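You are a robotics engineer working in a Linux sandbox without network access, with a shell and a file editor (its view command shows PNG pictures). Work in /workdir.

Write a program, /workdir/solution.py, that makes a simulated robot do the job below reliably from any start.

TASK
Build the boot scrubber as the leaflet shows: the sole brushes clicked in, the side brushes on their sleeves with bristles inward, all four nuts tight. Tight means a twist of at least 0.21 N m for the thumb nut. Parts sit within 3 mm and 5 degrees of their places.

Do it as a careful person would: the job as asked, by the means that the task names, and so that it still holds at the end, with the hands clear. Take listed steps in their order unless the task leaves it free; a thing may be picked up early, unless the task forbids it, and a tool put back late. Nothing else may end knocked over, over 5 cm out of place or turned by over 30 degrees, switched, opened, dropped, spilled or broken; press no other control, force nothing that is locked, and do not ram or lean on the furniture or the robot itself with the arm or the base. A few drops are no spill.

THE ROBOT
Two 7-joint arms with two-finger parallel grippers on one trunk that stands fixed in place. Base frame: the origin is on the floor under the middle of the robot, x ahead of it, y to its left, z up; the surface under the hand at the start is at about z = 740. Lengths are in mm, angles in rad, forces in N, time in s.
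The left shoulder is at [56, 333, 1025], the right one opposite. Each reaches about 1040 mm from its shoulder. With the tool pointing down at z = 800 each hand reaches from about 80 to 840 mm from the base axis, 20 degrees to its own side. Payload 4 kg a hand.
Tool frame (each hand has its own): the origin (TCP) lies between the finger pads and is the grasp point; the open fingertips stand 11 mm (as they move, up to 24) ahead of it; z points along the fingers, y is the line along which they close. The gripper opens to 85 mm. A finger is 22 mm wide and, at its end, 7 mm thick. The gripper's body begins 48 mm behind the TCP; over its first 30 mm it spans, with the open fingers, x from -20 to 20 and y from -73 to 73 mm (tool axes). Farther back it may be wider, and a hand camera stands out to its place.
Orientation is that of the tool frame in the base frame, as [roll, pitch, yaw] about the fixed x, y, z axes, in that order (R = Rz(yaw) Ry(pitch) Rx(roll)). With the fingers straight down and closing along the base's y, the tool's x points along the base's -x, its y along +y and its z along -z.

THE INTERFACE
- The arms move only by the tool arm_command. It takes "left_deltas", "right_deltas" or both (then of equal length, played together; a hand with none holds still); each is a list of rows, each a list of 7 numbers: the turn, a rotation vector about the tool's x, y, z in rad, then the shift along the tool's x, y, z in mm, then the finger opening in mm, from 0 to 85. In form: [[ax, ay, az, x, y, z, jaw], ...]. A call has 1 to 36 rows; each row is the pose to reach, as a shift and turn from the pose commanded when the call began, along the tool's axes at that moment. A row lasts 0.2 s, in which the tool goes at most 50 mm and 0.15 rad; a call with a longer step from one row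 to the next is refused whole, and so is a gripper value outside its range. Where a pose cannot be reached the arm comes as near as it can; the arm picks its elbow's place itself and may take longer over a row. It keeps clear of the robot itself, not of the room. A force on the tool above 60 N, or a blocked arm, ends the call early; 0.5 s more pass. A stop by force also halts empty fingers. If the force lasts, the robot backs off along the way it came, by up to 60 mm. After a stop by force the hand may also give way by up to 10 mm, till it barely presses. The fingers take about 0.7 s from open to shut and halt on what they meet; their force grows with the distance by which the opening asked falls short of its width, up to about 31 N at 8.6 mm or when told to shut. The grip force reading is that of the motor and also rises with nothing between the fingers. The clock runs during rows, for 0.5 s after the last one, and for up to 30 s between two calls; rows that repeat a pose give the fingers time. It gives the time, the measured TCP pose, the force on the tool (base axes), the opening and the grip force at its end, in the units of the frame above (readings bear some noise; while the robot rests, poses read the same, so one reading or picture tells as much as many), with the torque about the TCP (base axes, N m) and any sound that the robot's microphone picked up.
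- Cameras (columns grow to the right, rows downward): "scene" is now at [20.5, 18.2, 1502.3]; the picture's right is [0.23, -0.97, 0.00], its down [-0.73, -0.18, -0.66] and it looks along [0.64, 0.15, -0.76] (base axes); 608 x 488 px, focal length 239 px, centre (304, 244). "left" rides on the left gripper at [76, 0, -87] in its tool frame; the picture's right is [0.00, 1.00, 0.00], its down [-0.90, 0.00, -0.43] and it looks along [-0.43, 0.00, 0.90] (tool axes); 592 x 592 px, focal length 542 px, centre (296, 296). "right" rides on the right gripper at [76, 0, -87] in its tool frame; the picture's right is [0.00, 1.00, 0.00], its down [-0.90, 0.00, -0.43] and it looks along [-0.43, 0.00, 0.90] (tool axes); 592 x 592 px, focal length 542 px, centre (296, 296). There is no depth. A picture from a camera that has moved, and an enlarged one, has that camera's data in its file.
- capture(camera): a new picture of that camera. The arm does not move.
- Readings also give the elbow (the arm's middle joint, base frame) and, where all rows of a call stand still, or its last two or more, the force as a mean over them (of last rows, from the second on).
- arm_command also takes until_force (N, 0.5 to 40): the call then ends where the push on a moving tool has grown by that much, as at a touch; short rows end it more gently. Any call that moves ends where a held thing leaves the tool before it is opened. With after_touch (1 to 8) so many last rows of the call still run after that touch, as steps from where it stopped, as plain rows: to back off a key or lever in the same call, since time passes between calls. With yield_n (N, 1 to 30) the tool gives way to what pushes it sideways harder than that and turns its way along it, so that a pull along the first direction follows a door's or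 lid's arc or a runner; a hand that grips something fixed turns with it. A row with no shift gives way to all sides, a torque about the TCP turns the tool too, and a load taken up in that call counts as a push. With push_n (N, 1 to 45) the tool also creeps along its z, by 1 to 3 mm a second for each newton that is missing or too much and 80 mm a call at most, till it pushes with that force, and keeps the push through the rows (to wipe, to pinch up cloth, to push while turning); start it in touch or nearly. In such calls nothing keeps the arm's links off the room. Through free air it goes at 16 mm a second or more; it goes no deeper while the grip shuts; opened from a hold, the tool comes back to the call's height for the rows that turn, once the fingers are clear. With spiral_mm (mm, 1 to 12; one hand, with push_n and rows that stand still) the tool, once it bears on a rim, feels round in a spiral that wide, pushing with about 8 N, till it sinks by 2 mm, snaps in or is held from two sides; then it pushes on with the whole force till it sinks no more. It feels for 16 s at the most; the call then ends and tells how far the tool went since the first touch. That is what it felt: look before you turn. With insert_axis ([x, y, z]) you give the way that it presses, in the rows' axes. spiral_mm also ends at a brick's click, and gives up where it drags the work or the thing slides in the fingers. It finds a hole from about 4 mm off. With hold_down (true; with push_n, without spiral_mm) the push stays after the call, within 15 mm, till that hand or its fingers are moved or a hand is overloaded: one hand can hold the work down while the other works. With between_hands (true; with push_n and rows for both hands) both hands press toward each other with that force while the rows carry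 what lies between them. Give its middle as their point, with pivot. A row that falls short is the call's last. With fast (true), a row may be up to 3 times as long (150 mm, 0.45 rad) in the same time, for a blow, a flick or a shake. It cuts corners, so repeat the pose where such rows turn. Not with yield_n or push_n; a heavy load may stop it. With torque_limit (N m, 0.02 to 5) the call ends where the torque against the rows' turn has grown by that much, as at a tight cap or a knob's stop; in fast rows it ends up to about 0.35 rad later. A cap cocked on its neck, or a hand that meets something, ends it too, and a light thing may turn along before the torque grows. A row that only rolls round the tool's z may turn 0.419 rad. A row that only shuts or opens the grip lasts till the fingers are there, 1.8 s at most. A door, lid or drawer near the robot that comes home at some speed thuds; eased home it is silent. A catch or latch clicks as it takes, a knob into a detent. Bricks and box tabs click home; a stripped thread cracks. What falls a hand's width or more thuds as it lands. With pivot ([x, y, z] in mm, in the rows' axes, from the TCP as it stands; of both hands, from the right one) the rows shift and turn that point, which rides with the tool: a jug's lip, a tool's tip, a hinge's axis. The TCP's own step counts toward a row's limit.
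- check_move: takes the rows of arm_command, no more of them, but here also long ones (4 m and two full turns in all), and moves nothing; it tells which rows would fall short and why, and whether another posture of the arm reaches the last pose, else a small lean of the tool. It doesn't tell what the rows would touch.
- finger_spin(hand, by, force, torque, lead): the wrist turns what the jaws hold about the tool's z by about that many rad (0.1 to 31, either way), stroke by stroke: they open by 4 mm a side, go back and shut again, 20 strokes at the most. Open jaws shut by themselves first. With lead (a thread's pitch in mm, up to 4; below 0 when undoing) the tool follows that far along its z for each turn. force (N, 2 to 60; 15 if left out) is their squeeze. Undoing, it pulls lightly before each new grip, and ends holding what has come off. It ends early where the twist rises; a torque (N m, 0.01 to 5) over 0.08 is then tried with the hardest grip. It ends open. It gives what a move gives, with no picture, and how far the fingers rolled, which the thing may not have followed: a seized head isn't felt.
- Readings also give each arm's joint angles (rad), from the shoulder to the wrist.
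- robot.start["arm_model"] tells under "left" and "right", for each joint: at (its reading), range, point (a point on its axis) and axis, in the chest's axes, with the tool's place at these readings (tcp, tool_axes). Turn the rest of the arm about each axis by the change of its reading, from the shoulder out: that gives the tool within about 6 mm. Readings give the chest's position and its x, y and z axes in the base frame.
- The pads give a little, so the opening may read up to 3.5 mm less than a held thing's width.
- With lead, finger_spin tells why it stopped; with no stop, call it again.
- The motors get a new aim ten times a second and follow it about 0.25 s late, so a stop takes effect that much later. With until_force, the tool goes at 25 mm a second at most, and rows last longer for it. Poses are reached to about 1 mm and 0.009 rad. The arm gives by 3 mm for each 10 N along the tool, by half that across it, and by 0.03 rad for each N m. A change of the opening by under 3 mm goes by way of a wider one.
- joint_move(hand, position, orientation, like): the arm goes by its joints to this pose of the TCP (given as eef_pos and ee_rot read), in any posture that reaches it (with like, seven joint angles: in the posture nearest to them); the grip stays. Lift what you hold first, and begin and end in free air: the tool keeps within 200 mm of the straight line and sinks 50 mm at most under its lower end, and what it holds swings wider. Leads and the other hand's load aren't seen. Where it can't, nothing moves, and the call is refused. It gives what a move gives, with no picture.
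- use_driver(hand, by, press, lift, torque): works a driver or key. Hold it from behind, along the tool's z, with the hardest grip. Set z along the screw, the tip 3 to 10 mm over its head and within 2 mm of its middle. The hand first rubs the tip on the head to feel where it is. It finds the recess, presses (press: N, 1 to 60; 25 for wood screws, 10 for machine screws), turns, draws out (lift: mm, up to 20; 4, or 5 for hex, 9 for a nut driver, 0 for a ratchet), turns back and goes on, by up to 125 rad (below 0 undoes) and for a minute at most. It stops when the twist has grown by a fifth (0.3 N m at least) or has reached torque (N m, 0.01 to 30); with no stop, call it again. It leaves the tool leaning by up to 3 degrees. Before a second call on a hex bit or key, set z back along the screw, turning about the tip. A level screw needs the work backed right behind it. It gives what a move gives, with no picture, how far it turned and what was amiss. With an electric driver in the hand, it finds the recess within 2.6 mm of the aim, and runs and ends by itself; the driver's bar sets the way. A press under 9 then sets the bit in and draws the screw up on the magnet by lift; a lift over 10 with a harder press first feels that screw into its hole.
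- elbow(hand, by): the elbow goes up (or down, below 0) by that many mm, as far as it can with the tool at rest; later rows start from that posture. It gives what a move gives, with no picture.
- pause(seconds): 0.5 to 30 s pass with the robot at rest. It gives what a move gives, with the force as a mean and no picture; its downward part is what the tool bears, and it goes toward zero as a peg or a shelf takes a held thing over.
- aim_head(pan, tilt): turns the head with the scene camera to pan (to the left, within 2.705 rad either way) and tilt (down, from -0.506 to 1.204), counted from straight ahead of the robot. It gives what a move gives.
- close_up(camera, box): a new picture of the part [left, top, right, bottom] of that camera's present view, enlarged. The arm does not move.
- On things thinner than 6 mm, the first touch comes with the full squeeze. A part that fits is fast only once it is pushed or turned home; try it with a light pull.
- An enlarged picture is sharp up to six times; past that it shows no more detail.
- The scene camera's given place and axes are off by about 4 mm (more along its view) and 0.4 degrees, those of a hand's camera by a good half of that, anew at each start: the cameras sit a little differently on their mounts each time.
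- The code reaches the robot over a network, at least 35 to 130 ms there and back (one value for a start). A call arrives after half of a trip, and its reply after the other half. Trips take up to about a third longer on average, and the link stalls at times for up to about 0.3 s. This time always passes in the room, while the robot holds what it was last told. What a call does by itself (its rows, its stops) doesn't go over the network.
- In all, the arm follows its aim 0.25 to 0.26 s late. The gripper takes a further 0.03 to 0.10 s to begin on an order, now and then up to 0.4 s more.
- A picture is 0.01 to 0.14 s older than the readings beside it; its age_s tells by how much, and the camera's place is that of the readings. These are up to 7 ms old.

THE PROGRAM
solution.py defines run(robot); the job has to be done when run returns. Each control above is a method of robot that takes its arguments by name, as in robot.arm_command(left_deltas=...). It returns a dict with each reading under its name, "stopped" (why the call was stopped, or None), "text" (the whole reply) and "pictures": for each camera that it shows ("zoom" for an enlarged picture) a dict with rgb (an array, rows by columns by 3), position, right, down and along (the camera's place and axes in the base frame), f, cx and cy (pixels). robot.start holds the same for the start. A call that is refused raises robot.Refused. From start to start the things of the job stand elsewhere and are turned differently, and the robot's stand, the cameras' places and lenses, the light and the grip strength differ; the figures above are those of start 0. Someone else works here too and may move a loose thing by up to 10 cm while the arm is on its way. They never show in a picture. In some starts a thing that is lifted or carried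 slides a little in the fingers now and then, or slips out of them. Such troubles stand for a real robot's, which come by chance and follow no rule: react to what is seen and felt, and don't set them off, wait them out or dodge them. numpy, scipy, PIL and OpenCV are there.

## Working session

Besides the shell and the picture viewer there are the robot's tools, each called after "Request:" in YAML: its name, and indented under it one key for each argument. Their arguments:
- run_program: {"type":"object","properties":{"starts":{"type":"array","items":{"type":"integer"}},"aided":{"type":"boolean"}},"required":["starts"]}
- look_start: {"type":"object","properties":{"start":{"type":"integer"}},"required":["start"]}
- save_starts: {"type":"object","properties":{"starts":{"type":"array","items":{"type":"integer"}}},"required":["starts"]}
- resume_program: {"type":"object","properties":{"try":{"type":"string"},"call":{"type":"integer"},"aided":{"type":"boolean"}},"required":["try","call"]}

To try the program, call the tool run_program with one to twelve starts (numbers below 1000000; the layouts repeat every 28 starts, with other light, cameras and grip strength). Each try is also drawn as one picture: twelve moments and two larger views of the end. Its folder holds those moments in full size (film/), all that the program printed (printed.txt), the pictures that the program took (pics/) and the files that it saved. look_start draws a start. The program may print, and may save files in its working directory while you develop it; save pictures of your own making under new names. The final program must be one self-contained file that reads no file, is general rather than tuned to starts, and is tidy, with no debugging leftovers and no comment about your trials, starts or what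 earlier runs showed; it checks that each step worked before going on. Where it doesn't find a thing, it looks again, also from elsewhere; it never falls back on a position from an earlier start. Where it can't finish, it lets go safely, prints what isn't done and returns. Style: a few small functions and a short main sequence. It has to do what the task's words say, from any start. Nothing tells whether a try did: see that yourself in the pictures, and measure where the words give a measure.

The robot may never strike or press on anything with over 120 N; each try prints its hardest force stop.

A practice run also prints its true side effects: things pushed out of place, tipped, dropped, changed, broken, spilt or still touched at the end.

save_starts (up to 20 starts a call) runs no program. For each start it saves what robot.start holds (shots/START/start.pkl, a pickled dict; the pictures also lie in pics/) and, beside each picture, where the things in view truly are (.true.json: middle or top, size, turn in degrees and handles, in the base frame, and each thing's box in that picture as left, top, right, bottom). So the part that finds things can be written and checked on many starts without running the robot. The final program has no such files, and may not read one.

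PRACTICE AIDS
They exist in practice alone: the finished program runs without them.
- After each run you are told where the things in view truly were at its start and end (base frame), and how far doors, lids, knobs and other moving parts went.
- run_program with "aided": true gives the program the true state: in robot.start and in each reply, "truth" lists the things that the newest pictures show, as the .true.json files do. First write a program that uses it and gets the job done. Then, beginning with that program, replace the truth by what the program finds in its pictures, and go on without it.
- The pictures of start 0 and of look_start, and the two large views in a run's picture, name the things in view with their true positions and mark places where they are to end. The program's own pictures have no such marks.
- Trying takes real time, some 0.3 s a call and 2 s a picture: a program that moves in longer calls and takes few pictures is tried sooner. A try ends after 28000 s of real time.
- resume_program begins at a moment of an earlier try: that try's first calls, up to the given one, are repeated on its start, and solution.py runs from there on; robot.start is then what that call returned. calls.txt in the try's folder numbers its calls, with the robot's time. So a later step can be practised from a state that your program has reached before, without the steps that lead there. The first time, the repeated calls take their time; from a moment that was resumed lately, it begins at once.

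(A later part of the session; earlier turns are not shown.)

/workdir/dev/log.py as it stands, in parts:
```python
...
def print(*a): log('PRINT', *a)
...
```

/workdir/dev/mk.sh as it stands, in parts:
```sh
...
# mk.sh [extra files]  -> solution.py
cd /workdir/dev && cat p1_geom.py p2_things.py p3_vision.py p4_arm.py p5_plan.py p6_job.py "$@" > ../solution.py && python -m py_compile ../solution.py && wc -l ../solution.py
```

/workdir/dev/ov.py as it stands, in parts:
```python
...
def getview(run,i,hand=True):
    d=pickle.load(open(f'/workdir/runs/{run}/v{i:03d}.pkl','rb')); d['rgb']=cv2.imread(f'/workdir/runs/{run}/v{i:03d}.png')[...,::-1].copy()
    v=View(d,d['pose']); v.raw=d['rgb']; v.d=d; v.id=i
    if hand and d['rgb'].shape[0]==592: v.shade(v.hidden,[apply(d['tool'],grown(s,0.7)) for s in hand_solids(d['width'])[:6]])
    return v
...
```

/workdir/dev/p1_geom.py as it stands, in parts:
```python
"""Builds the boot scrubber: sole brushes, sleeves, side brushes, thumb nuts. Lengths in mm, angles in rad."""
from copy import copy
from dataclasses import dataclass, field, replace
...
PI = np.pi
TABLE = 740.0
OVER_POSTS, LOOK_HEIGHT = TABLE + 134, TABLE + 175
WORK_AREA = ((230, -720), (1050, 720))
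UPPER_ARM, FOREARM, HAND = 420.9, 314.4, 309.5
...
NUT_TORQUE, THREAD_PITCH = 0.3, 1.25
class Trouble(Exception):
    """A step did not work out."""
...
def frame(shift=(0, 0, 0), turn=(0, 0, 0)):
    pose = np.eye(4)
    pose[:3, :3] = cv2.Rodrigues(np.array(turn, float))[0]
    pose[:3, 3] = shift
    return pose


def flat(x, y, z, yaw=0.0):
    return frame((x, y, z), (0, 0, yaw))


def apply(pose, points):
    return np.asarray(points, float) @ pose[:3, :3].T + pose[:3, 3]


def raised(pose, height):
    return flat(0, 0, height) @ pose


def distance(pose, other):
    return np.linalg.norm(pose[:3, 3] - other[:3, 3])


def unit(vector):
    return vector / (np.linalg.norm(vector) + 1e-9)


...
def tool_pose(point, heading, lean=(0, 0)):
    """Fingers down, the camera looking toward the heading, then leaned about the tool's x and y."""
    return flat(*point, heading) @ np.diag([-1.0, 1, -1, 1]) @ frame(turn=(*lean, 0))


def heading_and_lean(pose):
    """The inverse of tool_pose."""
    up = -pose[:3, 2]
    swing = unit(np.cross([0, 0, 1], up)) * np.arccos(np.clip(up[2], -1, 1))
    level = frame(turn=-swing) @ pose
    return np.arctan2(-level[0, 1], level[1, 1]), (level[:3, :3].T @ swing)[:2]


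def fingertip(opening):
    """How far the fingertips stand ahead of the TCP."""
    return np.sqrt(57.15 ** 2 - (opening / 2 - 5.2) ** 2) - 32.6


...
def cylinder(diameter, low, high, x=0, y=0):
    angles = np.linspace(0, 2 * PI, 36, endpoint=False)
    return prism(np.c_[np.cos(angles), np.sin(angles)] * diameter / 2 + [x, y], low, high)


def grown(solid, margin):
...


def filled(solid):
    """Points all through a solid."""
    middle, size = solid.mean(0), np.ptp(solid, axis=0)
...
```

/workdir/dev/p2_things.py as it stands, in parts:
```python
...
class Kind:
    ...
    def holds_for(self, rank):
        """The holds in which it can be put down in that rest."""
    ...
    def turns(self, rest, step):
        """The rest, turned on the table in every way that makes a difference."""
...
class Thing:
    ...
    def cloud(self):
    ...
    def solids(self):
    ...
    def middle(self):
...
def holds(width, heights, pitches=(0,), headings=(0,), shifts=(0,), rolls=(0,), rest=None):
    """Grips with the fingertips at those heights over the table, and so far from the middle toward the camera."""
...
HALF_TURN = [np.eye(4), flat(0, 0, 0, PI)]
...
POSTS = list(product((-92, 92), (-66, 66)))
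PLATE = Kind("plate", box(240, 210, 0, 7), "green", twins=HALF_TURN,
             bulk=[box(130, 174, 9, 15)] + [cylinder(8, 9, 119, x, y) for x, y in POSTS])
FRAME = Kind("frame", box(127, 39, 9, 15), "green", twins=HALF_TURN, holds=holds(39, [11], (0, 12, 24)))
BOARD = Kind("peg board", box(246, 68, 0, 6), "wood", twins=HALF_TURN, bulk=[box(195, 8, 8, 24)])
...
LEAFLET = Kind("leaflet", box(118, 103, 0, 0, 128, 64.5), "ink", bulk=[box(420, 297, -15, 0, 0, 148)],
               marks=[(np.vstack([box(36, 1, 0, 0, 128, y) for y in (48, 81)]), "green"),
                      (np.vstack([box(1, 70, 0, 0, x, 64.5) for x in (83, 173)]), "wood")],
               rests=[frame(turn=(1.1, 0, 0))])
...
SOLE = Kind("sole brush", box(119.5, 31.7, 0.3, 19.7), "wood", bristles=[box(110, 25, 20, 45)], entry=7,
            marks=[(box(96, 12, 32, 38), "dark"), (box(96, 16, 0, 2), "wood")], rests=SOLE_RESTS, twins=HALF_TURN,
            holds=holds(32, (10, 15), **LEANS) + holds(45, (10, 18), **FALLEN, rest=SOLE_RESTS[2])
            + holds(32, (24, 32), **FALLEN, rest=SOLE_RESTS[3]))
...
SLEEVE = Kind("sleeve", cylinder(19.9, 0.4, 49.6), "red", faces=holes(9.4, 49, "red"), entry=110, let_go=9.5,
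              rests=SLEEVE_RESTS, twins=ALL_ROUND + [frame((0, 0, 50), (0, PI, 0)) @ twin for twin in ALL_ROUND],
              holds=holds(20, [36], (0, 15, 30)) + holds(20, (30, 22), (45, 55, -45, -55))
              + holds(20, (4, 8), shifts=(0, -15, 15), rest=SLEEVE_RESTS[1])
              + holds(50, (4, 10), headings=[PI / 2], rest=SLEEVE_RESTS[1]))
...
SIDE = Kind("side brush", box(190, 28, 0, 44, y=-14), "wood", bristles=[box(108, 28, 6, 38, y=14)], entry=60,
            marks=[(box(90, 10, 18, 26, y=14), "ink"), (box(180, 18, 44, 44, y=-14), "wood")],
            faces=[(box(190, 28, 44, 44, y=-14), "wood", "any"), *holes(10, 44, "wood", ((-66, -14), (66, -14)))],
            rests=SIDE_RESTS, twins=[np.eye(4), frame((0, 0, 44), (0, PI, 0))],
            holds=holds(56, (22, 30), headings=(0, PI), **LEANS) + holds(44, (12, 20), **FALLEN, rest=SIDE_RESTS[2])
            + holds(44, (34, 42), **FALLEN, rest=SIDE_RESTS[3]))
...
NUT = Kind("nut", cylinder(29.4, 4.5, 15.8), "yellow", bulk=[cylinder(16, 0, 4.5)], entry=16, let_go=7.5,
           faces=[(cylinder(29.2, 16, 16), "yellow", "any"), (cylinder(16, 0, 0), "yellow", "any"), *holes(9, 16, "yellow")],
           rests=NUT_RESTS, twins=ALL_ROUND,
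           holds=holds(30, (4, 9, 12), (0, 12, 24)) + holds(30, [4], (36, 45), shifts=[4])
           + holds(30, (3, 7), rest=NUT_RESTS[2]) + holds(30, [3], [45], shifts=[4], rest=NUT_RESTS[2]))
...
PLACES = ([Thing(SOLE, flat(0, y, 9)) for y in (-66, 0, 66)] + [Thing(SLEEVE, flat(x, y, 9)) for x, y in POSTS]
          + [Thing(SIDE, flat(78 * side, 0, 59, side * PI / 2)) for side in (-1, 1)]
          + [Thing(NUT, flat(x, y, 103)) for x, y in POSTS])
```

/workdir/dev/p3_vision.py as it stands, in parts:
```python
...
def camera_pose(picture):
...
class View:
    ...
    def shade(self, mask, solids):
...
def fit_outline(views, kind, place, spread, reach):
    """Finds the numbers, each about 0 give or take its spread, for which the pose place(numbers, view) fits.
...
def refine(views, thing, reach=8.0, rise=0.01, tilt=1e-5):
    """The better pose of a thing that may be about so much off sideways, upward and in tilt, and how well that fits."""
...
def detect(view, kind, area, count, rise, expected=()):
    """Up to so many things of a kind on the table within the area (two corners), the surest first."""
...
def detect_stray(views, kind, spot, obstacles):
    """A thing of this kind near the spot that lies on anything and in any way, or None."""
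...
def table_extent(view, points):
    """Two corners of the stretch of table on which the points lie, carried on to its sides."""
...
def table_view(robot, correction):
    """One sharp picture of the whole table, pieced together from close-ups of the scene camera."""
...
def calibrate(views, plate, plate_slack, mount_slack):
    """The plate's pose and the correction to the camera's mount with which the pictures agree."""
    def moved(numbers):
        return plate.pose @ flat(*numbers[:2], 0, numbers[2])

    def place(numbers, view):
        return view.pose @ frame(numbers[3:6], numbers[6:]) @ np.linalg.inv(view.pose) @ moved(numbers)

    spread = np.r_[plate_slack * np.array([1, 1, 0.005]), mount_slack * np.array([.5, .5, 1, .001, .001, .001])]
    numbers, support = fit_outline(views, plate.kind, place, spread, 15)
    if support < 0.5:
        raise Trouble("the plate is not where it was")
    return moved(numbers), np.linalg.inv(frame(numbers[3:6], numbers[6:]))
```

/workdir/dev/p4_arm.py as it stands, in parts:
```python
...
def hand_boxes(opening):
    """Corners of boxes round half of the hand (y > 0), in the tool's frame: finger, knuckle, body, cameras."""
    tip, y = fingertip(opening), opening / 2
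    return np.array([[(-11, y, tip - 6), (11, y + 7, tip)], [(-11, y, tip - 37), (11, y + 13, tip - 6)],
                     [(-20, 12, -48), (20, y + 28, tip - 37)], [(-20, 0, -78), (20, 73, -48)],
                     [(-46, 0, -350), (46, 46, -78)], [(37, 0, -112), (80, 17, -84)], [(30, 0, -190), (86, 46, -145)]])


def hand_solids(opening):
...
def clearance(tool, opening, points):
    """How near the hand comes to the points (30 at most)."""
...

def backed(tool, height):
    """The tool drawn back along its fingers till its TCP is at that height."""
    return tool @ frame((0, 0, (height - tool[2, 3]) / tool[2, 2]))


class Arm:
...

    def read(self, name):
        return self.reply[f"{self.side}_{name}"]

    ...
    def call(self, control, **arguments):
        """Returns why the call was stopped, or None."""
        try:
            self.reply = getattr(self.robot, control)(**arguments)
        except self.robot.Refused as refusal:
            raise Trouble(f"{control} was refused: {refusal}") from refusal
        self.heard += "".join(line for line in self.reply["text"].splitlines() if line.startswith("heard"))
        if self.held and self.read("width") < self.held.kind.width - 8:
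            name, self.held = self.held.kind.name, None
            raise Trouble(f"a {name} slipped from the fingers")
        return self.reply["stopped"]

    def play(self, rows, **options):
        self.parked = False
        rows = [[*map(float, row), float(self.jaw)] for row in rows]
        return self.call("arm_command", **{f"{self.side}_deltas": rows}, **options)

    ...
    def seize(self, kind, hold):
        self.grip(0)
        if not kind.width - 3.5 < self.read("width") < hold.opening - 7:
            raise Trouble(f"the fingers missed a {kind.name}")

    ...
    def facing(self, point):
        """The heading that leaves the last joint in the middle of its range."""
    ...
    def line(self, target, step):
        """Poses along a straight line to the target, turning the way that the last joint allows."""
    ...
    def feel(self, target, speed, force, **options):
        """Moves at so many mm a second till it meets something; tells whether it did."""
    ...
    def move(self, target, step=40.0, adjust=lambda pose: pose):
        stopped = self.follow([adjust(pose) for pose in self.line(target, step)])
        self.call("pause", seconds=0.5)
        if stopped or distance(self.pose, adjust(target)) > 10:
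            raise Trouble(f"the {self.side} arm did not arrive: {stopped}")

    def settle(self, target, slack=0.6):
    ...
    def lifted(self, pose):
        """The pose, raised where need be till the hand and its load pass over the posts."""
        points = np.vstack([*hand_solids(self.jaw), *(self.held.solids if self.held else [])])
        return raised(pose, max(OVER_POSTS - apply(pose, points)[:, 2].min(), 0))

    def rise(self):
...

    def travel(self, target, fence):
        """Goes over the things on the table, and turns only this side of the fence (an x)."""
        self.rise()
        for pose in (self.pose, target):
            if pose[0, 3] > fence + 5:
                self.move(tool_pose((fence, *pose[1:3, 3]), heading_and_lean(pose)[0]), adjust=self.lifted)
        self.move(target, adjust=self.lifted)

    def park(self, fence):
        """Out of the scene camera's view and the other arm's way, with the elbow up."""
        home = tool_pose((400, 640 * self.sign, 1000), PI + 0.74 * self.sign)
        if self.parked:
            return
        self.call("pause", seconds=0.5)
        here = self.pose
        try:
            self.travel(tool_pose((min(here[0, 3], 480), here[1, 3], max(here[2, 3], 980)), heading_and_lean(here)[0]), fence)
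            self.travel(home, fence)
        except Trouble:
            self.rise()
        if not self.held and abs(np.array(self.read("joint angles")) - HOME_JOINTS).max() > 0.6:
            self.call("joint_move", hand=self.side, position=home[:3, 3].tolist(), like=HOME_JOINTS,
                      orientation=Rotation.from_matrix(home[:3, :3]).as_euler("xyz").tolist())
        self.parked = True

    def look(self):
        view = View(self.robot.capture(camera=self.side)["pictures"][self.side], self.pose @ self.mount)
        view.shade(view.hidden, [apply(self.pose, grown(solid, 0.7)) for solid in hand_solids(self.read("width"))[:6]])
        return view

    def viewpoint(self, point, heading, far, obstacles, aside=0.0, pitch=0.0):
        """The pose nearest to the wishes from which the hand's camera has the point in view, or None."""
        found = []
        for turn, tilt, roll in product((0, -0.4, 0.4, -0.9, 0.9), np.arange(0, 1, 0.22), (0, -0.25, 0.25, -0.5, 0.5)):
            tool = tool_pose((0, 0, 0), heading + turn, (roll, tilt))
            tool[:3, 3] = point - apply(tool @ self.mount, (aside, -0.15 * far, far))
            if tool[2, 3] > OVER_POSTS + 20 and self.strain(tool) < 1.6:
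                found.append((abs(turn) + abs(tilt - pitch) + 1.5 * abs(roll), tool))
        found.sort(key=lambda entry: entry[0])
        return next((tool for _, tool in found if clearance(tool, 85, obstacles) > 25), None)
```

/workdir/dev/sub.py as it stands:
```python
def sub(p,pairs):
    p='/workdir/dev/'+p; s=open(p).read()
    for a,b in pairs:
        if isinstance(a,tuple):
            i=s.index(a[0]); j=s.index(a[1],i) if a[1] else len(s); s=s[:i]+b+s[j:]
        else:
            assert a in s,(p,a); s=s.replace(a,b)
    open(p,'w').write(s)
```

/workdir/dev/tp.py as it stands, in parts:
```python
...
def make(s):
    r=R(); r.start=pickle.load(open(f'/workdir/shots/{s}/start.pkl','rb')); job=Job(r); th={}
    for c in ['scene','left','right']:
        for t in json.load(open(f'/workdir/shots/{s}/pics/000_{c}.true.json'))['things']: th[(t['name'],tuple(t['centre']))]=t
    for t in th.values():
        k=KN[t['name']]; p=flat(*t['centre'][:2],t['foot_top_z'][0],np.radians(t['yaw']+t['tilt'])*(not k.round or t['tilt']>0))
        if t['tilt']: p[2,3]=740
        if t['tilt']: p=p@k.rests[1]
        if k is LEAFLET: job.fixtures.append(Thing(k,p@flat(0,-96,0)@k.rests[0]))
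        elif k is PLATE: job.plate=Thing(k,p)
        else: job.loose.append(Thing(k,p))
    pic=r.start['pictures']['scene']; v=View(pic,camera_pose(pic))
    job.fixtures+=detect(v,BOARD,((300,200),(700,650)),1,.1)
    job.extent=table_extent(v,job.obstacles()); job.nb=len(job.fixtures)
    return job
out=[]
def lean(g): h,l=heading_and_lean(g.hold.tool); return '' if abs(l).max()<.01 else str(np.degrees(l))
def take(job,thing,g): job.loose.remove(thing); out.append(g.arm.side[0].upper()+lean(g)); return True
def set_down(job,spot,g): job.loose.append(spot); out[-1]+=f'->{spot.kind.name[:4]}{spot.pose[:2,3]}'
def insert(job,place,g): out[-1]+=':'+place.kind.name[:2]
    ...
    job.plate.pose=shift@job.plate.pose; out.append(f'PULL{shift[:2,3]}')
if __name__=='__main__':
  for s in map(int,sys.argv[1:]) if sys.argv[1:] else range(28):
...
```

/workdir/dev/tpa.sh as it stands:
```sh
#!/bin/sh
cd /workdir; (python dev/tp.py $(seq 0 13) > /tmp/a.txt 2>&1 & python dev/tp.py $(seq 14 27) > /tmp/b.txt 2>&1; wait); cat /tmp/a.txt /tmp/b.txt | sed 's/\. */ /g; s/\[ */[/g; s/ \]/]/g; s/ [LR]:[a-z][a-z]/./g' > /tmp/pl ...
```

```bash
cd /workdir; python - <<'E'
exec(open('/workdir/dev/sub.py').read())
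sub('p1_geom.py',[("OVER_POSTS, LOOK_HEIGHT = TABLE + 134, TABLE + 175\n","LOOK_HEIGHT = TABLE + 175\n")])
sub('p4_arm.py',[
("""                     [(-20, 12, -48), (20, y + 28, tip - 37)], [(-20, 0, -78), (20, 73, -48)],
                     [(-46, 0, -350), (46, 46, -78)], [(37, 0, -112), (80, 17, -84)], [(30, 0, -190), (86, 46, -145)]])""",
"""                     [(-20, y, tip - 48), (20, y + 28, tip - 37)], [(-20, 14, -48), (20, y + 28, tip - 48)],
                     [(-20, 0, -78), (20, 73, -48)], [(-46, 0, -350), (46, 46, -78)],
                     [(37, 0, -112), (80, 17, -84)], [(30, 0, -190), (86, 46, -145)]])"""),
(("def backed(","    def read(self, name)"),'''def backed(tool):
    """The tool drawn back along its fingers, to where its camera looks at what it is to grip."""
    return tool @ frame((0, 0, min((LOOK_HEIGHT - tool[2, 3]) / tool[2, 2], -90)))


class Arm:
    def __init__(self, job, side):
        self.job, self.robot, self.side = job, job.robot, side
        self.sign = 1 if side == "left" else -1
        self.shoulder = np.array([60, 330 * self.sign, 1025])
        self.reply = self.robot.start
        self.mount = np.linalg.inv(self.pose) @ camera_pose(self.reply["pictures"][side])
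        self.jaw, self.parked, self.calibrated = 85, False, False
        self.held, self.hold = None, None    # the Thing is posed in the tool's frame
        self.heard = ""

'''),
(("        if self.held and self.read(\"width\")","    def play("),'''        if self.held:
            self.job.last_handled = self.pose[:3, 3]
            if self.read("width") < 8 or "left the tool" in self.reply["text"]:
                name, self.held = self.held.kind.name, None
                raise Trouble(f"a {name} slipped from the fingers")
        return self.reply["stopped"]

'''),
("if not kind.width - 3.5 <","if not hold.width - 3.5 <"),
("adjust(target)) > 10:","adjust(target)) > 20:"),
("pass over the posts.","pass over all that is on the table."),
("max(OVER_POSTS - apply","max(self.job.headroom - apply"),
(("    def travel(","        if not self.held and abs("),'''    def handy(self, pose):
        """The pose with the fingers hung straight under the wrist, drawn in to where the hand can turn freely."""
        out = (apply(pose, (0, 0, -HAND)) - self.shoulder)[:2]
        x, y = self.shoulder[:2] + unit(out) * np.clip(np.linalg.norm(out), 330, 640)
        return tool_pose((min(x, self.job.fence), y, pose[2, 3]), heading_and_lean(pose)[0])

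    def travel(self, target):
        """Goes over the things on the table, by way of handy poses if the straight way won't do."""
        self.rise()
        way = [self.lifted(pose) for pose in [self.pose, *self.line(target, 40)]]
        if any(pose[0, 3] > self.job.fence + 5 or self.strain(pose) == np.inf for pose in way):
            for pose in (self.pose, target):
                self.move(self.handy(pose), adjust=self.lifted)
        self.move(target, adjust=self.lifted)

    def park(self):
        """Out of the scene camera's view and the other arm's way, with the elbow up."""
        home = tool_pose((400, 640 * self.sign, 1000), PI + 0.74 * self.sign)
        if self.parked:
            return
        self.call("pause", seconds=0.5)
        here = self.pose
        try:
            self.travel(tool_pose((min(here[0, 3], 480), here[1, 3], max(here[2, 3], 980)), heading_and_lean(here)[0]))
            self.travel(home)
        except Trouble:
            self.rise()
'''),
('self.read("width"))[:6]])','self.read("width"))[:8]])'),
("    def viewpoint(self, point, heading, far, obstacles, aside=0.0, pitch=0.0):","    def viewpoint(self, point, heading, far, aside=0.0, pitch=0.0):"),
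("        found = []\n        for turn, tilt","        found, obstacles = [], self.job.obstacles()\n        for turn, tilt"),
("tool[2, 3] > OVER_POSTS + 20 and","tool[2, 3] > self.job.headroom + 20 and"),
])
E
cat > dev/p5_plan.py <<'E'


# ---------------------------------------------------------------- the table and what is on it

class Job:
    def __init__(self, robot):
        self.robot = robot
        self.arms = [Arm(self, "left"), Arm(self, "right")]
        self.head_correction = np.eye(4)
        self.plate, self.extent, self.clutter, self.surveyed = None, None, None, False
        self.fixtures, self.loose, self.refuted = [], [], []
        self.filled, self.tight = [], []
        self.last_handled = None

    def at(self, place, height=0.0):
        return Thing(place.kind, raised(self.plate.pose @ place.pose, height))

    def open_places(self, kind=None):
        return [place for place in PLACES if place not in self.filled and kind in (None, place.kind)]

    @property
    def built(self):
        """The plate, with what is on it counted as hiding its outline."""
        return Thing(replace(PLATE, bristles=[solid for place in self.filled for solid in place.solids]), self.plate.pose)

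    @property
    def things(self):
        return [self.plate, *self.fixtures, *self.loose, *map(self.at, self.filled)]

    @property
    def headroom(self):
        """The height over which a hand passes the posts and all parts."""
        return max([TABLE + 119] + [thing.solids[0][:, 2].max() for thing in self.loose]) + 15

    @property
    def fence(self):
        """The x up to which a hand may turn freely in front of the leaflet."""
        tall = [thing.cloud[thing.cloud[:, 2] > TABLE + 124, 0].min() for thing in self.fixtures if thing.kind is LEAFLET]
        return min(tall, default=np.inf) - 110

    def obstacles(self, *but):
        return np.vstack([thing.cloud for thing in self.things if thing not in but])

    def over_plate(self, thing):
        return (abs(apply(np.linalg.inv(self.plate.pose), thing.middle)) < PLATE.body.max(0))[:2].all()

    def use(self, arm):
        for other in self.arms:
            if other is not arm:
                other.park()
        return arm


def find_plate(job):
    """Finds the plate with the scene camera, and returns that view."""
    for pan in (0, 0.25, -0.25):
        job.robot.aim_head(pan=pan, tilt=0.95)
        view = table_view(job.robot, job.head_correction)
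        for plate in detect(view, job.built.kind if job.plate else PLATE, WORK_AREA, 1, rise=1.0):
            turned = job.plate and plate.pose[:2, 0] @ job.plate.pose[:2, 0] < 0
            job.plate = Thing(PLATE, raised(plate.pose @ HALF_TURN[bool(turned)], TABLE - plate.pose[2, 3]))
            return view
    raise Trouble("the plate is not to be seen")


def survey(job):
    """Parks the arms and finds everything anew with the scene camera."""
    for arm in job.arms:
        arm.park()
    view = find_plate(job)
    if all(arm.calibrated and not arm.held for arm in job.arms):
        measure_plate(job)
        correction = calibrate([view], job.built, 0.001, 2)[1]
        job.head_correction, view.pose = job.head_correction @ correction, view.pose @ correction
    job.fixtures = detect(view, LEAFLET, WORK_AREA, 1, rise=0.1) + detect(view, BOARD, WORK_AREA, 1, rise=0.1)
    job.loose = []
    find_parts(job, view)
    if job.extent is None:
        job.extent = table_extent(view, job.obstacles())
    grid = np.mgrid[job.extent[0, 0]:job.extent[1, 0]:8, job.extent[0, 1]:job.extent[1, 1]:8, TABLE:TABLE + 1].reshape(3, -1).T
    known = view.shade(np.zeros_like(view.hidden), [grown(thing.cloud, 12) for thing in job.things])
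    job.clutter = grid[view.read(known | view.colours["pale"], grid) == 0]
    job.surveyed = True


def find_parts(job, view):
    """Adds the parts that lie on the table, but not those that are just drawn on the leaflet."""
    view.shade(view.hidden, [apply(thing.pose, LEAFLET.bulk[0]) for thing in job.fixtures if thing.kind is LEAFLET]
               + [job.plate.solids[0]] + [thing.solids[0] for thing in job.refuted + list(map(job.at, job.filled))])
    for kind in (SIDE, SOLE, SLEEVE, NUT):
        missing = len(job.open_places(kind)) - sum(arm.held.kind is kind for arm in job.arms if arm.held)
        found = detect(view, kind, WORK_AREA, missing, rise=0.1) if missing else []
        view.shade(view.hidden, [thing.solids[0] for thing in found])
        job.loose += found


def views_of(job, arm, point, wishes):
    """Pictures of a point, each wished as a turn of the hand, a distance, a shift aside and a pitch."""
    views = []
    for turn, far, aside, pitch in wishes:
        tool = arm.viewpoint(point, arm.facing(point) + turn, far, aside, pitch)
        if tool is not None:
            job.use(arm).travel(tool)
            views.append(arm.look())
    return views


def search(job, kind):
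    """Looks the table over with the hand cameras, from where a part was last handled, till one of this kind turns up."""
    low, high = job.extent + [[70, 130], [-200, -130]]
    spots = [np.array([x, y, TABLE]) for y in np.linspace(low[1], high[1], 5) for x in np.linspace(low[0], high[0], 2)]
    first = job.plate.middle if job.last_handled is None else np.r_[job.last_handled[:2], TABLE]
    alike = [thing for thing in job.things if thing.kind.colour == kind.colour or thing.kind is LEAFLET]
    for spot in sorted([first, job.plate.middle, *spots], key=lambda spot: np.linalg.norm(spot - first)):
        views = views_of(job, job.arms[int(spot[1] < 0)], spot, [(turn, 400, 0, 0.1) for turn in (-2.2, -0.8, 0.8, 2.2)])
        for view in views:
            view.shade(view.hidden, [thing.solids[0] for thing in alike])
        if views and (stray := detect_stray(views, kind, spot, job.obstacles())):
            return job.loose.append(stray)
    raise Trouble(f"no {kind.name} is to be found")


def plate_views(job, arm, wishes):
    views = views_of(job, arm, job.plate.middle, wishes)
    if len(views) < len(wishes) * 0.6:
        raise Trouble(f"the {arm.side} hand can't get a view of the plate")
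    return views


def calibrate_hand(job, arm):
    views = plate_views(job, arm, [(-2.2, 400, 70, 0), (-1.4, 300, -50, 0.4), (-0.4, 420, -90, 0),
                                   (0.4, 300, 50, 0.2), (1.4, 400, 90, 0.5), (2.2, 310, -50, 0)])
    job.plate.pose, correction = calibrate(views, job.plate, 10, 1)
    arm.mount, arm.calibrated = arm.mount @ correction, True


def measure_plate(job):
    """Measures where the plate is, and notes parts that have slid from the fingers into their places."""
    views = plate_views(job, job.arms[int(job.plate.middle[1] < 0)], [(-1.2, 380, 0, 0.2), (1.2, 380, 0, 0.2)])
    pose, support = refine(views, job.built, reach=15)
    if support < 0.5:
        raise Trouble("the plate is not where it was")
    job.plate.pose = pose
    for place in [place for first in job.open_places()[:1] for place in job.open_places(first.kind)]:
        if any(seated(job, place, view) for view in views) and (place.kind is not SOLE or press_home(job, place)):
            job.filled.append(place)


def seated(job, place, view):
    """The part in that place as the picture shows it, or None. A nut may be anywhere on its thread."""
    play = NUT.let_go / 2 * (place.kind is NUT)
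    expected, view = job.at(place, play), copy(view)
    view.hidden = view.shade(view.hidden.copy(), [apply(job.plate.pose, cylinder(9, 59, 119, x, y))
                                                  for x, y in POSTS if place.kind is SLEEVE])
    pose, support = refine([view], expected, reach=3, rise=2 + play)
    return Thing(place.kind, pose) if support > 0.6 and distance(pose, expected.pose) < 4.5 + play else None


def check_plate(job, view):
    """Makes sure that the plate has not been moved. One picture corrects its pose only in part."""
    pose, support = refine([view], job.built, reach=3)
    if support < 0.5 or abs(apply(pose, PLATE.body) - job.plate.solids[0]).max() > 2.5:
        raise Trouble("the plate is not where it was")
    job.plate.pose[:2, 3] += (pose - job.plate.pose)[:2, 3] / 5


# ---------------------------------------------------------------- planning

@dataclass
class Grip:
    cost: float
    arm: Arm
    hold: Hold
    twin: np.ndarray

    def tool(self, thing):
        return thing.pose @ self.twin @ self.hold.tool


def best_grip(arm, thing, hold, obstacles, picking, least_room=3.0):
    """The cheapest turn in which the arm can take up (or put down) the thing in this hold, or None."""
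    reachable, own = [], thing.cloud
    for twin in thing.kind.twins:
        tool = thing.pose @ twin @ hold.tool
        if tool[2, 2] < -0.5 and abs(tool[2, 1]) < 0.72:
            poses = [tool, raised(tool, TABLE + 134 - own[:, 2].min()), backed(tool)][:2 + picking]
            reachable.append((max(map(arm.strain, poses)) + 4 * abs(tool[2, 1]), twin, poses))
    best = None
    for strain, twin, poses in sorted(reachable, key=lambda entry: entry[0]):
        if strain == np.inf or best and best.cost < strain + 0.1:
            break
        lowest = apply(poses[0], np.vstack(hand_solids(hold.opening)))[:, 2].min()
        if lowest > max(own[:, 2].min() - 15, TABLE + 1.5) and clearance(poses[0], hold.opening, own) > 1:
            room = min(clearance(pose, hold.opening, obstacles) for pose in poses)
            if room > least_room and not (best and best.cost < strain + 8 / room - 8 / 30):
                best = Grip(strain + 8 / room - 8 / 30, arm, hold, twin)
    return best


def direct_plan(job, thing, place, obstacles):
    """The cheapest (cost, grip to take up, grip to put down) with the fingers straight down, or None."""
    best = None
    for hold, arm in product([hold for hold in thing.kind.holds if hold.plain], job.arms):
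        if thing.pose[2, 2] < 0.9999 or best and best[0] < hold.cost + 0.8:
            break
        pick = best_grip(arm, thing, hold, obstacles, True)
        put = pick and best_grip(arm, job.at(place, place.kind.let_go), hold, obstacles, False)
        if put and (not best or hold.cost + pick.cost + put.cost < best[0]):
            best = (hold.cost + pick.cost + put.cost, pick, put)
    return best


def free_spots(job, thing, rest, obstacles):
    """Poses on the table with room for the thing to rest so, the roomiest and handiest first."""
    (low, high), near, found = job.extent, KDTree(np.vstack([obstacles, job.clutter])[:, :2]), []
    grid = np.mgrid[low[0]:min(high[0], job.fence + 30, 740):25, low[1]:high[1]:25].reshape(2, -1).T
    for turn in thing.kind.turns(rest, PI / 6):
        points = grid[:, None] + apply(turn, thing.kind.footprint)[:, :2]
        room = near.query(points, distance_upper_bound=80)[0].min(1).clip(1, 80) * ((points > low) & (points < high)).all(axis=(1, 2))
        cost = 300 / (room + 1) + np.hypot(grid[:, 0] - 560, grid[:, 1] - thing.middle[1] / 2) / 200
        found += [(cost[k], flat(*grid[k], TABLE) @ turn) for k in np.flatnonzero(room > 24)]
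    return [Thing(thing.kind, pose) for _, pose in sorted(found, key=lambda entry: entry[0])[:400]]


def find_spot(job, thing, picks, obstacles, places=(), keep_free=()):
    """The best (pick, spot, grip there) to put a thing down so that it can go on from there, or None.

    picks(holds) gives the grips to choose from. From its first rest it must get to one of the places, if any are given.
    """
    kind = thing.kind
    for rank, rest in enumerate(kind.rests):
        holds_here = kind.holds_for(rank)
        better = kind.holds_for(min(rank - 1, 1)) if rank else [hold for hold in holds_here if hold.plain]
        onward = list(product([hold for hold in holds_here if hold in better][:8], job.arms))
        grips = picks(holds_here)
        for pick, spot in product(grips, free_spots(job, thing, rest, np.vstack([obstacles, *keep_free])) if grips else ()):
            put = best_grip(pick.arm, spot, pick.hold, obstacles, False)
            if put and any(best_grip(arm, spot, hold, obstacles, True) for hold, arm in onward):
                if rank or not places or any(direct_plan(job, spot, place, obstacles) for place in places):
                    return pick, spot, put
    return None


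def relay_plan(job, thing, **wishes):
    """A grip that takes the thing up in any hold, a better spot for it and the grip there, or None."""
    def picks(holds_here):
        grips = (best_grip(arm, thing, hold, obstacles, True, 1.5) for hold, arm in product(holds_here, job.arms))
        return sorted(islice(filter(None, grips), 8), key=lambda grip: grip.cost + grip.hold.cost)

    obstacles = job.obstacles(thing)
    return find_spot(job, thing, picks, obstacles, **wishes)


def plate_strain(job, pose):
    """The cost of the open place that is hardest to reach, were the plate there."""
    def strain(place):
        over = raised(pose @ place.pose @ place.kind.holds[0].tool, 134 - place.pose[2, 3])[:3, 3]
        return min(arm.strain(tool_pose(over, arm.facing(over))) for arm in job.arms)

    return max(strain(place) for place in PLACES if place not in (job.tight if place.kind is NUT else job.filled))


def pull_plan(job):
    """The best shift that brings the plate within reach, and the parts that are in its way."""
    def in_way(thing):
        gaps = [(abs(apply(np.linalg.inv(flat(*share * shift) @ job.plate.pose), thing.cloud))[:, :2] - PLATE.body.max(0)[:2]).max(1).min()
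                for share in np.linspace(0, 1, 5)]
        return min(gaps) < min(gaps[0] - 1, 14)

    plans = []
    for shift in np.mgrid[-240:1:16, -240:241:16, :1].reshape(3, -1).T:
        end = Thing(PLATE, flat(*shift) @ job.plate.pose)
        strain, outline = plate_strain(job, end.pose), end.solids[0][:, :2]
        if strain < np.inf and ((outline > job.extent[0]) & (outline < job.extent[1])).all() and not any(map(in_way, job.fixtures)):
            things = list(filter(in_way, job.loose))
            plans.append((np.linalg.norm(shift) / 60 + strain + len(things), flat(*shift), things))
    if not plans:
        raise Trouble("the plate can't be brought within reach")
    return min(plans, key=lambda plan: plan[0])[1:]
E
cat > dev/p6_job.py <<'E'


# ---------------------------------------------------------------- handling

def sight(job, thing, view):
    """Finds the thing in a hand camera's picture; tells whether it is about where it was taken to be."""
    found = detect(view, thing.kind, (thing.middle[:2] - 130, thing.middle[:2] + 130), 3, rise=1.5, expected=[thing.pose])
    found = [one for one in found if all(np.linalg.norm(one.middle - other.middle) > 20 for other in job.things if other is not thing)]
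    if not found:
        job.refuted.append(thing)
        raise Trouble(f"a {thing.kind.name} is not where it was")
    seen = min(found, key=lambda one: np.linalg.norm(one.middle - thing.middle))
    gap, thing.pose = min(((abs(apply(seen.pose @ twin, thing.kind.body) - thing.solids[0]).max(), seen.pose @ twin)
                           for twin in thing.kind.twins), key=lambda entry: entry[0])
    return gap < 16


def take(job, thing, grip):
    """Takes the thing up. False if it turned out to stand elsewhere, so that the plan must be made anew."""
    arm, kind = job.use(grip.arm), thing.kind

    def tool(back=0.0):
        return grip.tool(thing) @ frame((0, 0, -back))

    arm.jaw, job.last_handled = grip.hold.opening, thing.middle
    arm.travel(backed(tool()))
    arm.settle(backed(tool()), 5)
    views = [arm.look()]
    if not sight(job, thing, views[0]):
        return False
    arm.move(tool(50), 25)
    pose, support = refine(views + [arm.look()], thing, reach=3, rise=3)
    if support < 0.5:
        job.refuted.append(thing)
        raise Trouble(f"a {kind.name} is not where it was")
    thing.pose = pose
    arm.settle(tool(42), 1.2)
    if arm.feel(tool(), 25, 8):
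        job.refuted.append(thing)
        raise Trouble(f"the fingers met something on their way to a {kind.name}")
    arm.settle(tool(), 1.2)
    arm.seize(kind, grip.hold)
    job.loose.remove(thing)
    arm.held, arm.hold = Thing(kind, np.linalg.inv(grip.hold.tool)), grip.hold
    if job.over_plate(thing) and arm.feel(arm.lifted(arm.pose), 25, 10, yield_n=3):
        arm.grip(grip.hold.opening)
        raise Trouble(f"a {kind.name} is caught on the scrubber")
    arm.rise()
    return True


def check_hold(arm):
    """Measures how the thing sits in the fingers."""
    def place(numbers, _):
        return arm.pose @ frame(numbers[:3], numbers[3:]) @ arm.held.pose

    view = arm.look()
    for reach in (3, 12):
        numbers, support = fit_outline([view], arm.held.kind, place, np.array([1, .2, 1, .003, .015, .003]) * reach / 3, reach)
        if support > 0.7 and abs(arm.read("width") - arm.hold.width) < 3:
            arm.held.pose = frame(numbers[:3], numbers[3:]) @ arm.held.pose
            return
    raise Trouble(f"a {arm.held.kind.name} has shifted too far in the fingers")


def let_go(arm):
    arm.grip(arm.hold.opening)
    arm.rise()


def set_down(job, spot, grip):
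    arm, tool = grip.arm, grip.tool(spot)
    arm.travel(tool)
    if not arm.feel(raised(tool, 6), 25, 6):
        arm.feel(raised(tool, -12), 6, 3)
    job.loose.append(spot)
    let_go(arm)


def relay(job, thing, **wishes):
    """Moves a thing to a better spot; tells whether there was one."""
    plan = relay_plan(job, thing, **wishes)
    if plan and take(job, thing, plan[0]):
        set_down(job, *plan[1:])
    return bool(plan)


def insert(job, place, grip):
    """Brings the held part down on its place. It is let go only once it is there."""
    arm, kind = grip.arm, place.kind

    def tool(height):
        return job.at(place, height).pose @ grip.twin @ np.linalg.inv(arm.held.pose)

    def height():
        return (arm.pose @ arm.held.pose)[2, 3] - job.at(place).pose[2, 3]

    def lower(to, speed, force):
        return height() > to + 1 and arm.feel(raised(arm.pose, to - height()), speed, force, yield_n=2)

    arm.heard = ""
    for _ in range(3):
        arm.travel(tool(0))
        check_hold(arm)
        if arm.feel(tool(kind.entry + 4), 25, 7):
            raise Trouble(f"a {kind.name} met something on its way to its place")
        arm.settle(tool(kind.entry + 4), 0.8)
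        for _ in range(2):
            met = lower(max(kind.entry - 10, kind.let_go - 3), 6, 7) or lower(kind.let_go + 5, 25, 9) or lower(kind.let_go - 4, 6, 7)
            if not met and kind is not SLEEVE and "snap" not in arm.heard:
                raise Trouble(f"a {kind.name} found nothing to rest on")
            for feeling_round in (False, True):
                if feeling_round:
                    arm.play([np.zeros(6)] * 3, push_n=10 if kind is SOLE else 6, spiral_mm=4)
                if "snap" in arm.heard if kind is SOLE else height() < kind.let_go + 2.5:
                    return let_go(arm)
    raise Trouble(f"a {kind.name} would not go into its place")


def confirm(job, place, arm):
    """Looks that a part sits in its place, and returns it."""
    tool = arm.viewpoint(job.at(place).middle, heading_and_lean(arm.pose)[0], 250)
    if tool is not None:
        arm.travel(tool)
    view = arm.look()
    part = seated(job, place, view)
    if part is None:
        raise Trouble(f"a {place.kind.name} is not in its place")
    if place not in job.filled:
        job.filled.append(place)
    check_plate(job, view)
    return part


def cheapest(grips):
    return min(filter(None, grips), key=lambda grip: grip.cost + grip.hold.cost, default=None)


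def press_home(job, place):
    """Presses on a sole brush that has fallen into its frame; tells whether it then sits as low as it should."""
    sole = job.at(place)
    grip = cheapest(best_grip(arm, sole, SOLE.holds[0], job.obstacles(), False) for arm in job.arms)
    if grip is None:
        return False
    arm = job.use(grip.arm)
    tool = grip.tool(sole)
    tool[2, 3] = sole.cloud[:, 2].max() - fingertip(4) + 2 * fingertip(4)
    arm.jaw = 4
    arm.travel(tool)
    pressed = not arm.feel(raised(tool, 8), 25, 6) and arm.feel(raised(tool, -10), 5, 10)
    home = pressed and arm.pose[2, 3] < tool[2, 3] + 1.5
    arm.rise()
    return home


def bring_plate_near(job):
    """One step toward having the plate within reach: clears its way, or draws it by its middle frame."""
    shift, in_way = pull_plan(job)
    if in_way:
        swept = [job.plate.cloud + share * shift[:3, 3] for share in (0.5, 1, 1.2)]
        if not any(relay(job, thing, keep_free=swept) for thing in in_way):
            raise Trouble("the plate's way can't be cleared")
        return
    handle = job.at(PLACES[1]) if PLACES[1] in job.filled else Thing(FRAME, job.plate.pose)
    posts = np.vstack([apply(job.plate.pose, filled(post)) for post in PLATE.bulk[1:]])
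    obstacles = np.vstack([posts, *[thing.cloud for thing in job.loose + job.fixtures]])
    grips = [best_grip(arm, handle, hold, obstacles, True) for hold, arm in product(handle.kind.holds[:9], job.arms)]
    grip = cheapest(grip for grip in grips if grip and grip.arm.strain(shift @ grip.tool(handle)) < np.inf)
    if grip is None:
        raise Trouble("no hand can draw the plate")
    arm, tool = job.use(grip.arm), grip.tool(handle)
    arm.jaw, job.surveyed = grip.hold.opening, False
    arm.travel(backed(tool))
    check_plate(job, arm.look())
    if arm.feel(tool, 25, 8):
        raise Trouble("the fingers met something on their way to the plate")
    arm.settle(tool)
    arm.seize(handle.kind, grip.hold)
    arm.feel(shift @ arm.pose, 25, 30)
    arm.grip(grip.hold.opening)
    arm.rise()


def advance(job, kind):
    """One step toward fitting a part of this kind. One that lies on the plate or stands on end comes first."""
    places = job.open_places(kind)
    things = [thing for thing in job.loose if thing.kind is kind]
    if len(things) < len(places):
        return search(job, kind)
    urgent = [thing for thing in things if job.over_plate(thing) or thing.cloud[:, 2].max() > TABLE + 100]
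    if not urgent and plate_strain(job, job.plate.pose) == np.inf:
        return bring_plate_near(job)
    things = urgent or things
    plans = [(plan, thing, place) for thing, place in product(things, places)
             if (plan := direct_plan(job, thing, place, job.obstacles(thing)))]
    if plans:
        (_, pick, put), thing, place = min(plans, key=lambda entry: entry[0][0])
        if take(job, thing, pick):
            insert(job, place, put)
            confirm(job, place, put.arm)
    elif not any(relay(job, thing, places=places) for thing in things):
        neighbours = [other for other in job.loose if 0 < np.linalg.norm(other.middle - things[0].middle) < 130]
        if not any(relay(job, other, keep_free=[grown(things[0].cloud, 40)]) for other in neighbours):
            raise Trouble(f"no hand can get at a {kind.name}")


def tighten(job, place):
    grip = cheapest(best_grip(arm, job.at(place, NUT.let_go), NUT.holds[0], job.obstacles(), False) for arm in job.arms)
    if grip is None:
        return bring_plate_near(job)
    arm, seat = job.use(grip.arm), job.at(place)
    arm.jaw = grip.hold.opening
    tool = raised(grip.tool(seat), np.clip(confirm(job, place, arm).middle[2] - seat.middle[2], 0, NUT.let_go - 1))
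    arm.travel(tool)
    if arm.feel(tool, 25, 8):
        raise Trouble("the fingers met something on their way to a nut")
    arm.settle(tool)
    while "stopped:" not in arm.reply["text"] and arm.pose[2, 3] > grip.tool(seat)[2, 3] - 2:
        arm.call("finger_spin", hand=arm.side, by=31, lead=THREAD_PITCH, torque=NUT_TORQUE)
    arm.jaw, twisted = arm.read("width"), "rose to the torque" in arm.reply["text"]
    arm.rise()
    if not twisted or confirm(job, place, arm).middle[2] > seat.middle[2] + 3:
        raise Trouble("a nut would not tighten")
    job.tight.append(place)


def recover(job):
    """Looks at the whole table anew and frees the hands."""
    for arm in job.arms:
        if arm.jaw == 0 and not arm.held:
            arm.grip(min(arm.read("width") + 13, 85))
    survey(job)
    for arm in job.arms:
        if arm.held:
            found = find_spot(job, Thing(arm.held.kind, arm.pose @ arm.held.pose),
                              lambda holds_here: [Grip(0, arm, arm.hold, None)] * (arm.hold in holds_here), job.obstacles())
            if not found:
                raise Trouble(f"there is no room to put a {arm.held.kind.name} down")
            set_down(job, *found[1:])
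            survey(job)


def persist(job, finished, step, *arguments):
    """Repeats a step till its aim is reached, looking at the whole table anew after any trouble."""
    troubles = []
    for _ in range(80):
        try:
            if finished():
                return
            step(job, *arguments) if job.surveyed else recover(job)
        except Trouble as trouble:
            print("trouble:", trouble)
            troubles.append(str(trouble))
            job.surveyed = False
            if troubles.count(str(trouble)) > 4:
                raise
    raise Trouble("the job is not getting on")


def leave(arm):
    """Lets down whatever the hand still holds, and takes the arm out of the way."""
    with suppress(Trouble):
        if arm.held:
            arm.feel(raised(arm.pose, TABLE - arm.pose[2, 3]), 25, 6)
            let_go(arm)
    with suppress(Trouble):
        arm.park()


def run(robot):
    job = Job(robot)
    try:
        for arm in job.arms:
            persist(job, lambda: arm.calibrated, calibrate_hand, arm)
        job.surveyed = False
        for kind in (SOLE, SLEEVE, SIDE, NUT):
            persist(job, lambda: not job.open_places(kind), advance, kind)
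        for place in PLACES[-4:]:
            persist(job, lambda: place in job.tight, tighten, place)
        print("The boot scrubber is built.")
    except Trouble:
        print("Not fitted:", [place.kind.name for place in job.open_places()], "- nuts not tight:", 4 - len(job.tight))
    for arm in job.arms:
        leave(arm)
E
python - <<'E'
exec(open('/workdir/dev/sub.py').read())
sub('p1_geom.py',[("from copy import copy","from contextlib import suppress\nfrom copy import copy")])
sub('p6_job.py',[("sole.cloud[:, 2].max() - fingertip(4) + 2 * fingertip(4)","sole.cloud[:, 2].max() + fingertip(4)")])
sub('tp.py',[("(not k.round or t['tilt']>0)","(k.size>60 or t['tilt']>0)"),("job.nb=len(job.fixtures)","job.nb=len(job.fixtures); job.clutter=np.zeros((0,3))"),
("def lean(g): h,l","def lean(g):\n    if g.hold.tool[2,2]>-.3: return '*'\n    h,l"),("out[-1]+=f'->{spot.kind.name[:4]}{spot.pose[:2,3]}'","out[-1]+=f'->{spot.kind.name[:4]}{spot.pose[:2,3]}'+'^'*int(spot.pose[2,2]<.9)"),
("if __name__","def search(job,kind): raise Trouble('search')\nif __name__")])
sub('ov.py',[("hand_solids(d['width'])[:6]","hand_solids(d['width'])[:8]")])
E
dev/mk.sh; time dev/tpa.sh; cut -c1-250 /tmp/plans.txt
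```

```text
1235 ../solution.py
0 3s 1 [-549 707].. L[0 12]->sole[616 326].... L[0 15]->slee[566 301].......
1 3s 1 [-703 549].. L[8 0]->sole[568 122]... R[0 30]->slee[568 122]. L[0 30]->slee[568 122].. R[8 -0]->side[493 -403].... R[0 12]->nut[568 -328].
2 4s 2 [-703 546]...... L->slee[557 72].. R[0 24]->side[632 -403].... R[0 12]->nut[632 -128].
3 3s 2 [-724 538].. L[16 0]->sole[480 151].... L[0 15]->slee[530 151]..... R[0 24]->nut[455 -224]. R[0 12]->nut[455 -224].
4 13s 1 [-646 599] L->sole[713 529] L->sole[538 554] PULL[-64 80].. L[0 36]->sole[713 529].... L[0 15]->slee[488 -71].. R->side[538 -196].. R[0 24]->nut[563 -146]. R[0 12]->nut[563 -121]. R[0 12]->nut[513 -196].
5 3s 1 [-559 697].. L[0 12]->sole[535 316].... L[0 15]->slee[560 316].. R[-16 0]->side[485 -209]... R->nut[485 -184]. R->nut[560 -109].
6 6s 2 [-557 686] PULL[-64 16]............ R->nut[554 -107].
7 2s 1 [-639 599]...... R[0 15]->slee[556 186]..... R[0 12]->nut[706 -89]. R[0 12]->nut[556 -264].
8 3s 1 [-684 564].. R[0 24]->sole[531 66]... L->slee[556 66]. L->slee[556 91].. R[8 0]->side[556 91]... R[0 12]->nut[606 -334]. R[0 12]->nut[556 66].
9 2s 1 [-602 658]............ L[0 12]->nut[489 -177].
10 3s 1 [-565 696].. L[16 0]->sole[688 285]........ R[0 12]->nut[563 -165]. R[0 12]->nut[563 -165]. R[0 12]->nut[538 -165].
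11 4s 1 [-761 489]...... L[0 15]->slee[563 114].. R[0 24]->side[563 89].... R[0 36]->nut[563 -361].
12 8s 1 [-606 655] PULL[-48 32].. R[0 12]->sole[369 244]...... R->side[469 -181]... R[0 12]->nut[519 -156]. R[0 12]->nut[519 -156].
13 2s 2 [-541 710]...... L[0 55]->slee[571 259]..... R[0 12]->nut[571 -166]. R[0 12]->nut[571 -166].
14 3s 1 [-718 543]..... L[0 15]->slee[569 107]. L[0 30]->slee[569 107].. R[8 -0]->side[444 -318].... R[0 12]->nut[669 -243].
15 3s 1 [-627 645]...... L->slee[442 223].. R[8 0]->side[542 -202]... R[0 24]->nut[567 -177]. R[0 12]->nut[517 -177].
16 2s 1 [-761 486].. R[0 12]->sole[731 -436].... L[0 15]->slee[656 14]... TROUBLE search
17 2s 1 [-597 657].. L[0 24]->sole[558 253].......... R->nut[508 -197].
18 2s 1 [-709 539].. L[-16 0]->sole[548 141].... L[0 45]->slee[523 166]...... R[0 12]->nut[548 141].
19 7s 1 [-709 545] PULL[-32 16].. L[8 0]->sole[551 141]... L->slee[551 141]. R[0 30]->slee[551 141].... R[0 12]->nut[551 -309]. R[0 24]->nut[551 141]. R[0 12]->nut[551 141].
20 2s 2 [-709 539]...... L->slee[527 166]..... R[0 24]->nut[552 -259]. R[0 12]->nut[552 -259].
21 3s 1 [-606 652].. L[0 36]->sole[353 94].... L[0 45]->slee[478 219]...... R[0 24]->nut[503 -206].
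22 15s 1 [-633 601] L->side[548 517] L->nut[498 -208] PULL[-144 16].. L[0 24]->sole[548 242].... L->slee[498 192]...... R[0 12]->nut[498 -208].
23 2s 1 [-720 535]...... L->slee[549 155]...... R[0 12]->nut[549 155].
24 2s 2 [-598 654]...... L[0 45]->slee[485 202]...... R->nut[410 -98].
25 6s 2 [-558 700] PULL[-80 32]............ R[0 12]->nut[516 -133].
26 7s 1 [-695 548] R->sole[705 -570] PULL[-112 -48]..... L->slee[555 130]. L*->slee[530 180]^ R[0 45]->slee[555 80]... TROUBLE search
27 2s 1 [-564 692]..... L[0 15]->slee[583 236]. R[0 15]->slee[583 236]..... L[0 12]->nut[633 236]. R[0 12]->nut[558 -189].
real	1m8.103s
user	2m9.667s
sys	0m0.832s
```

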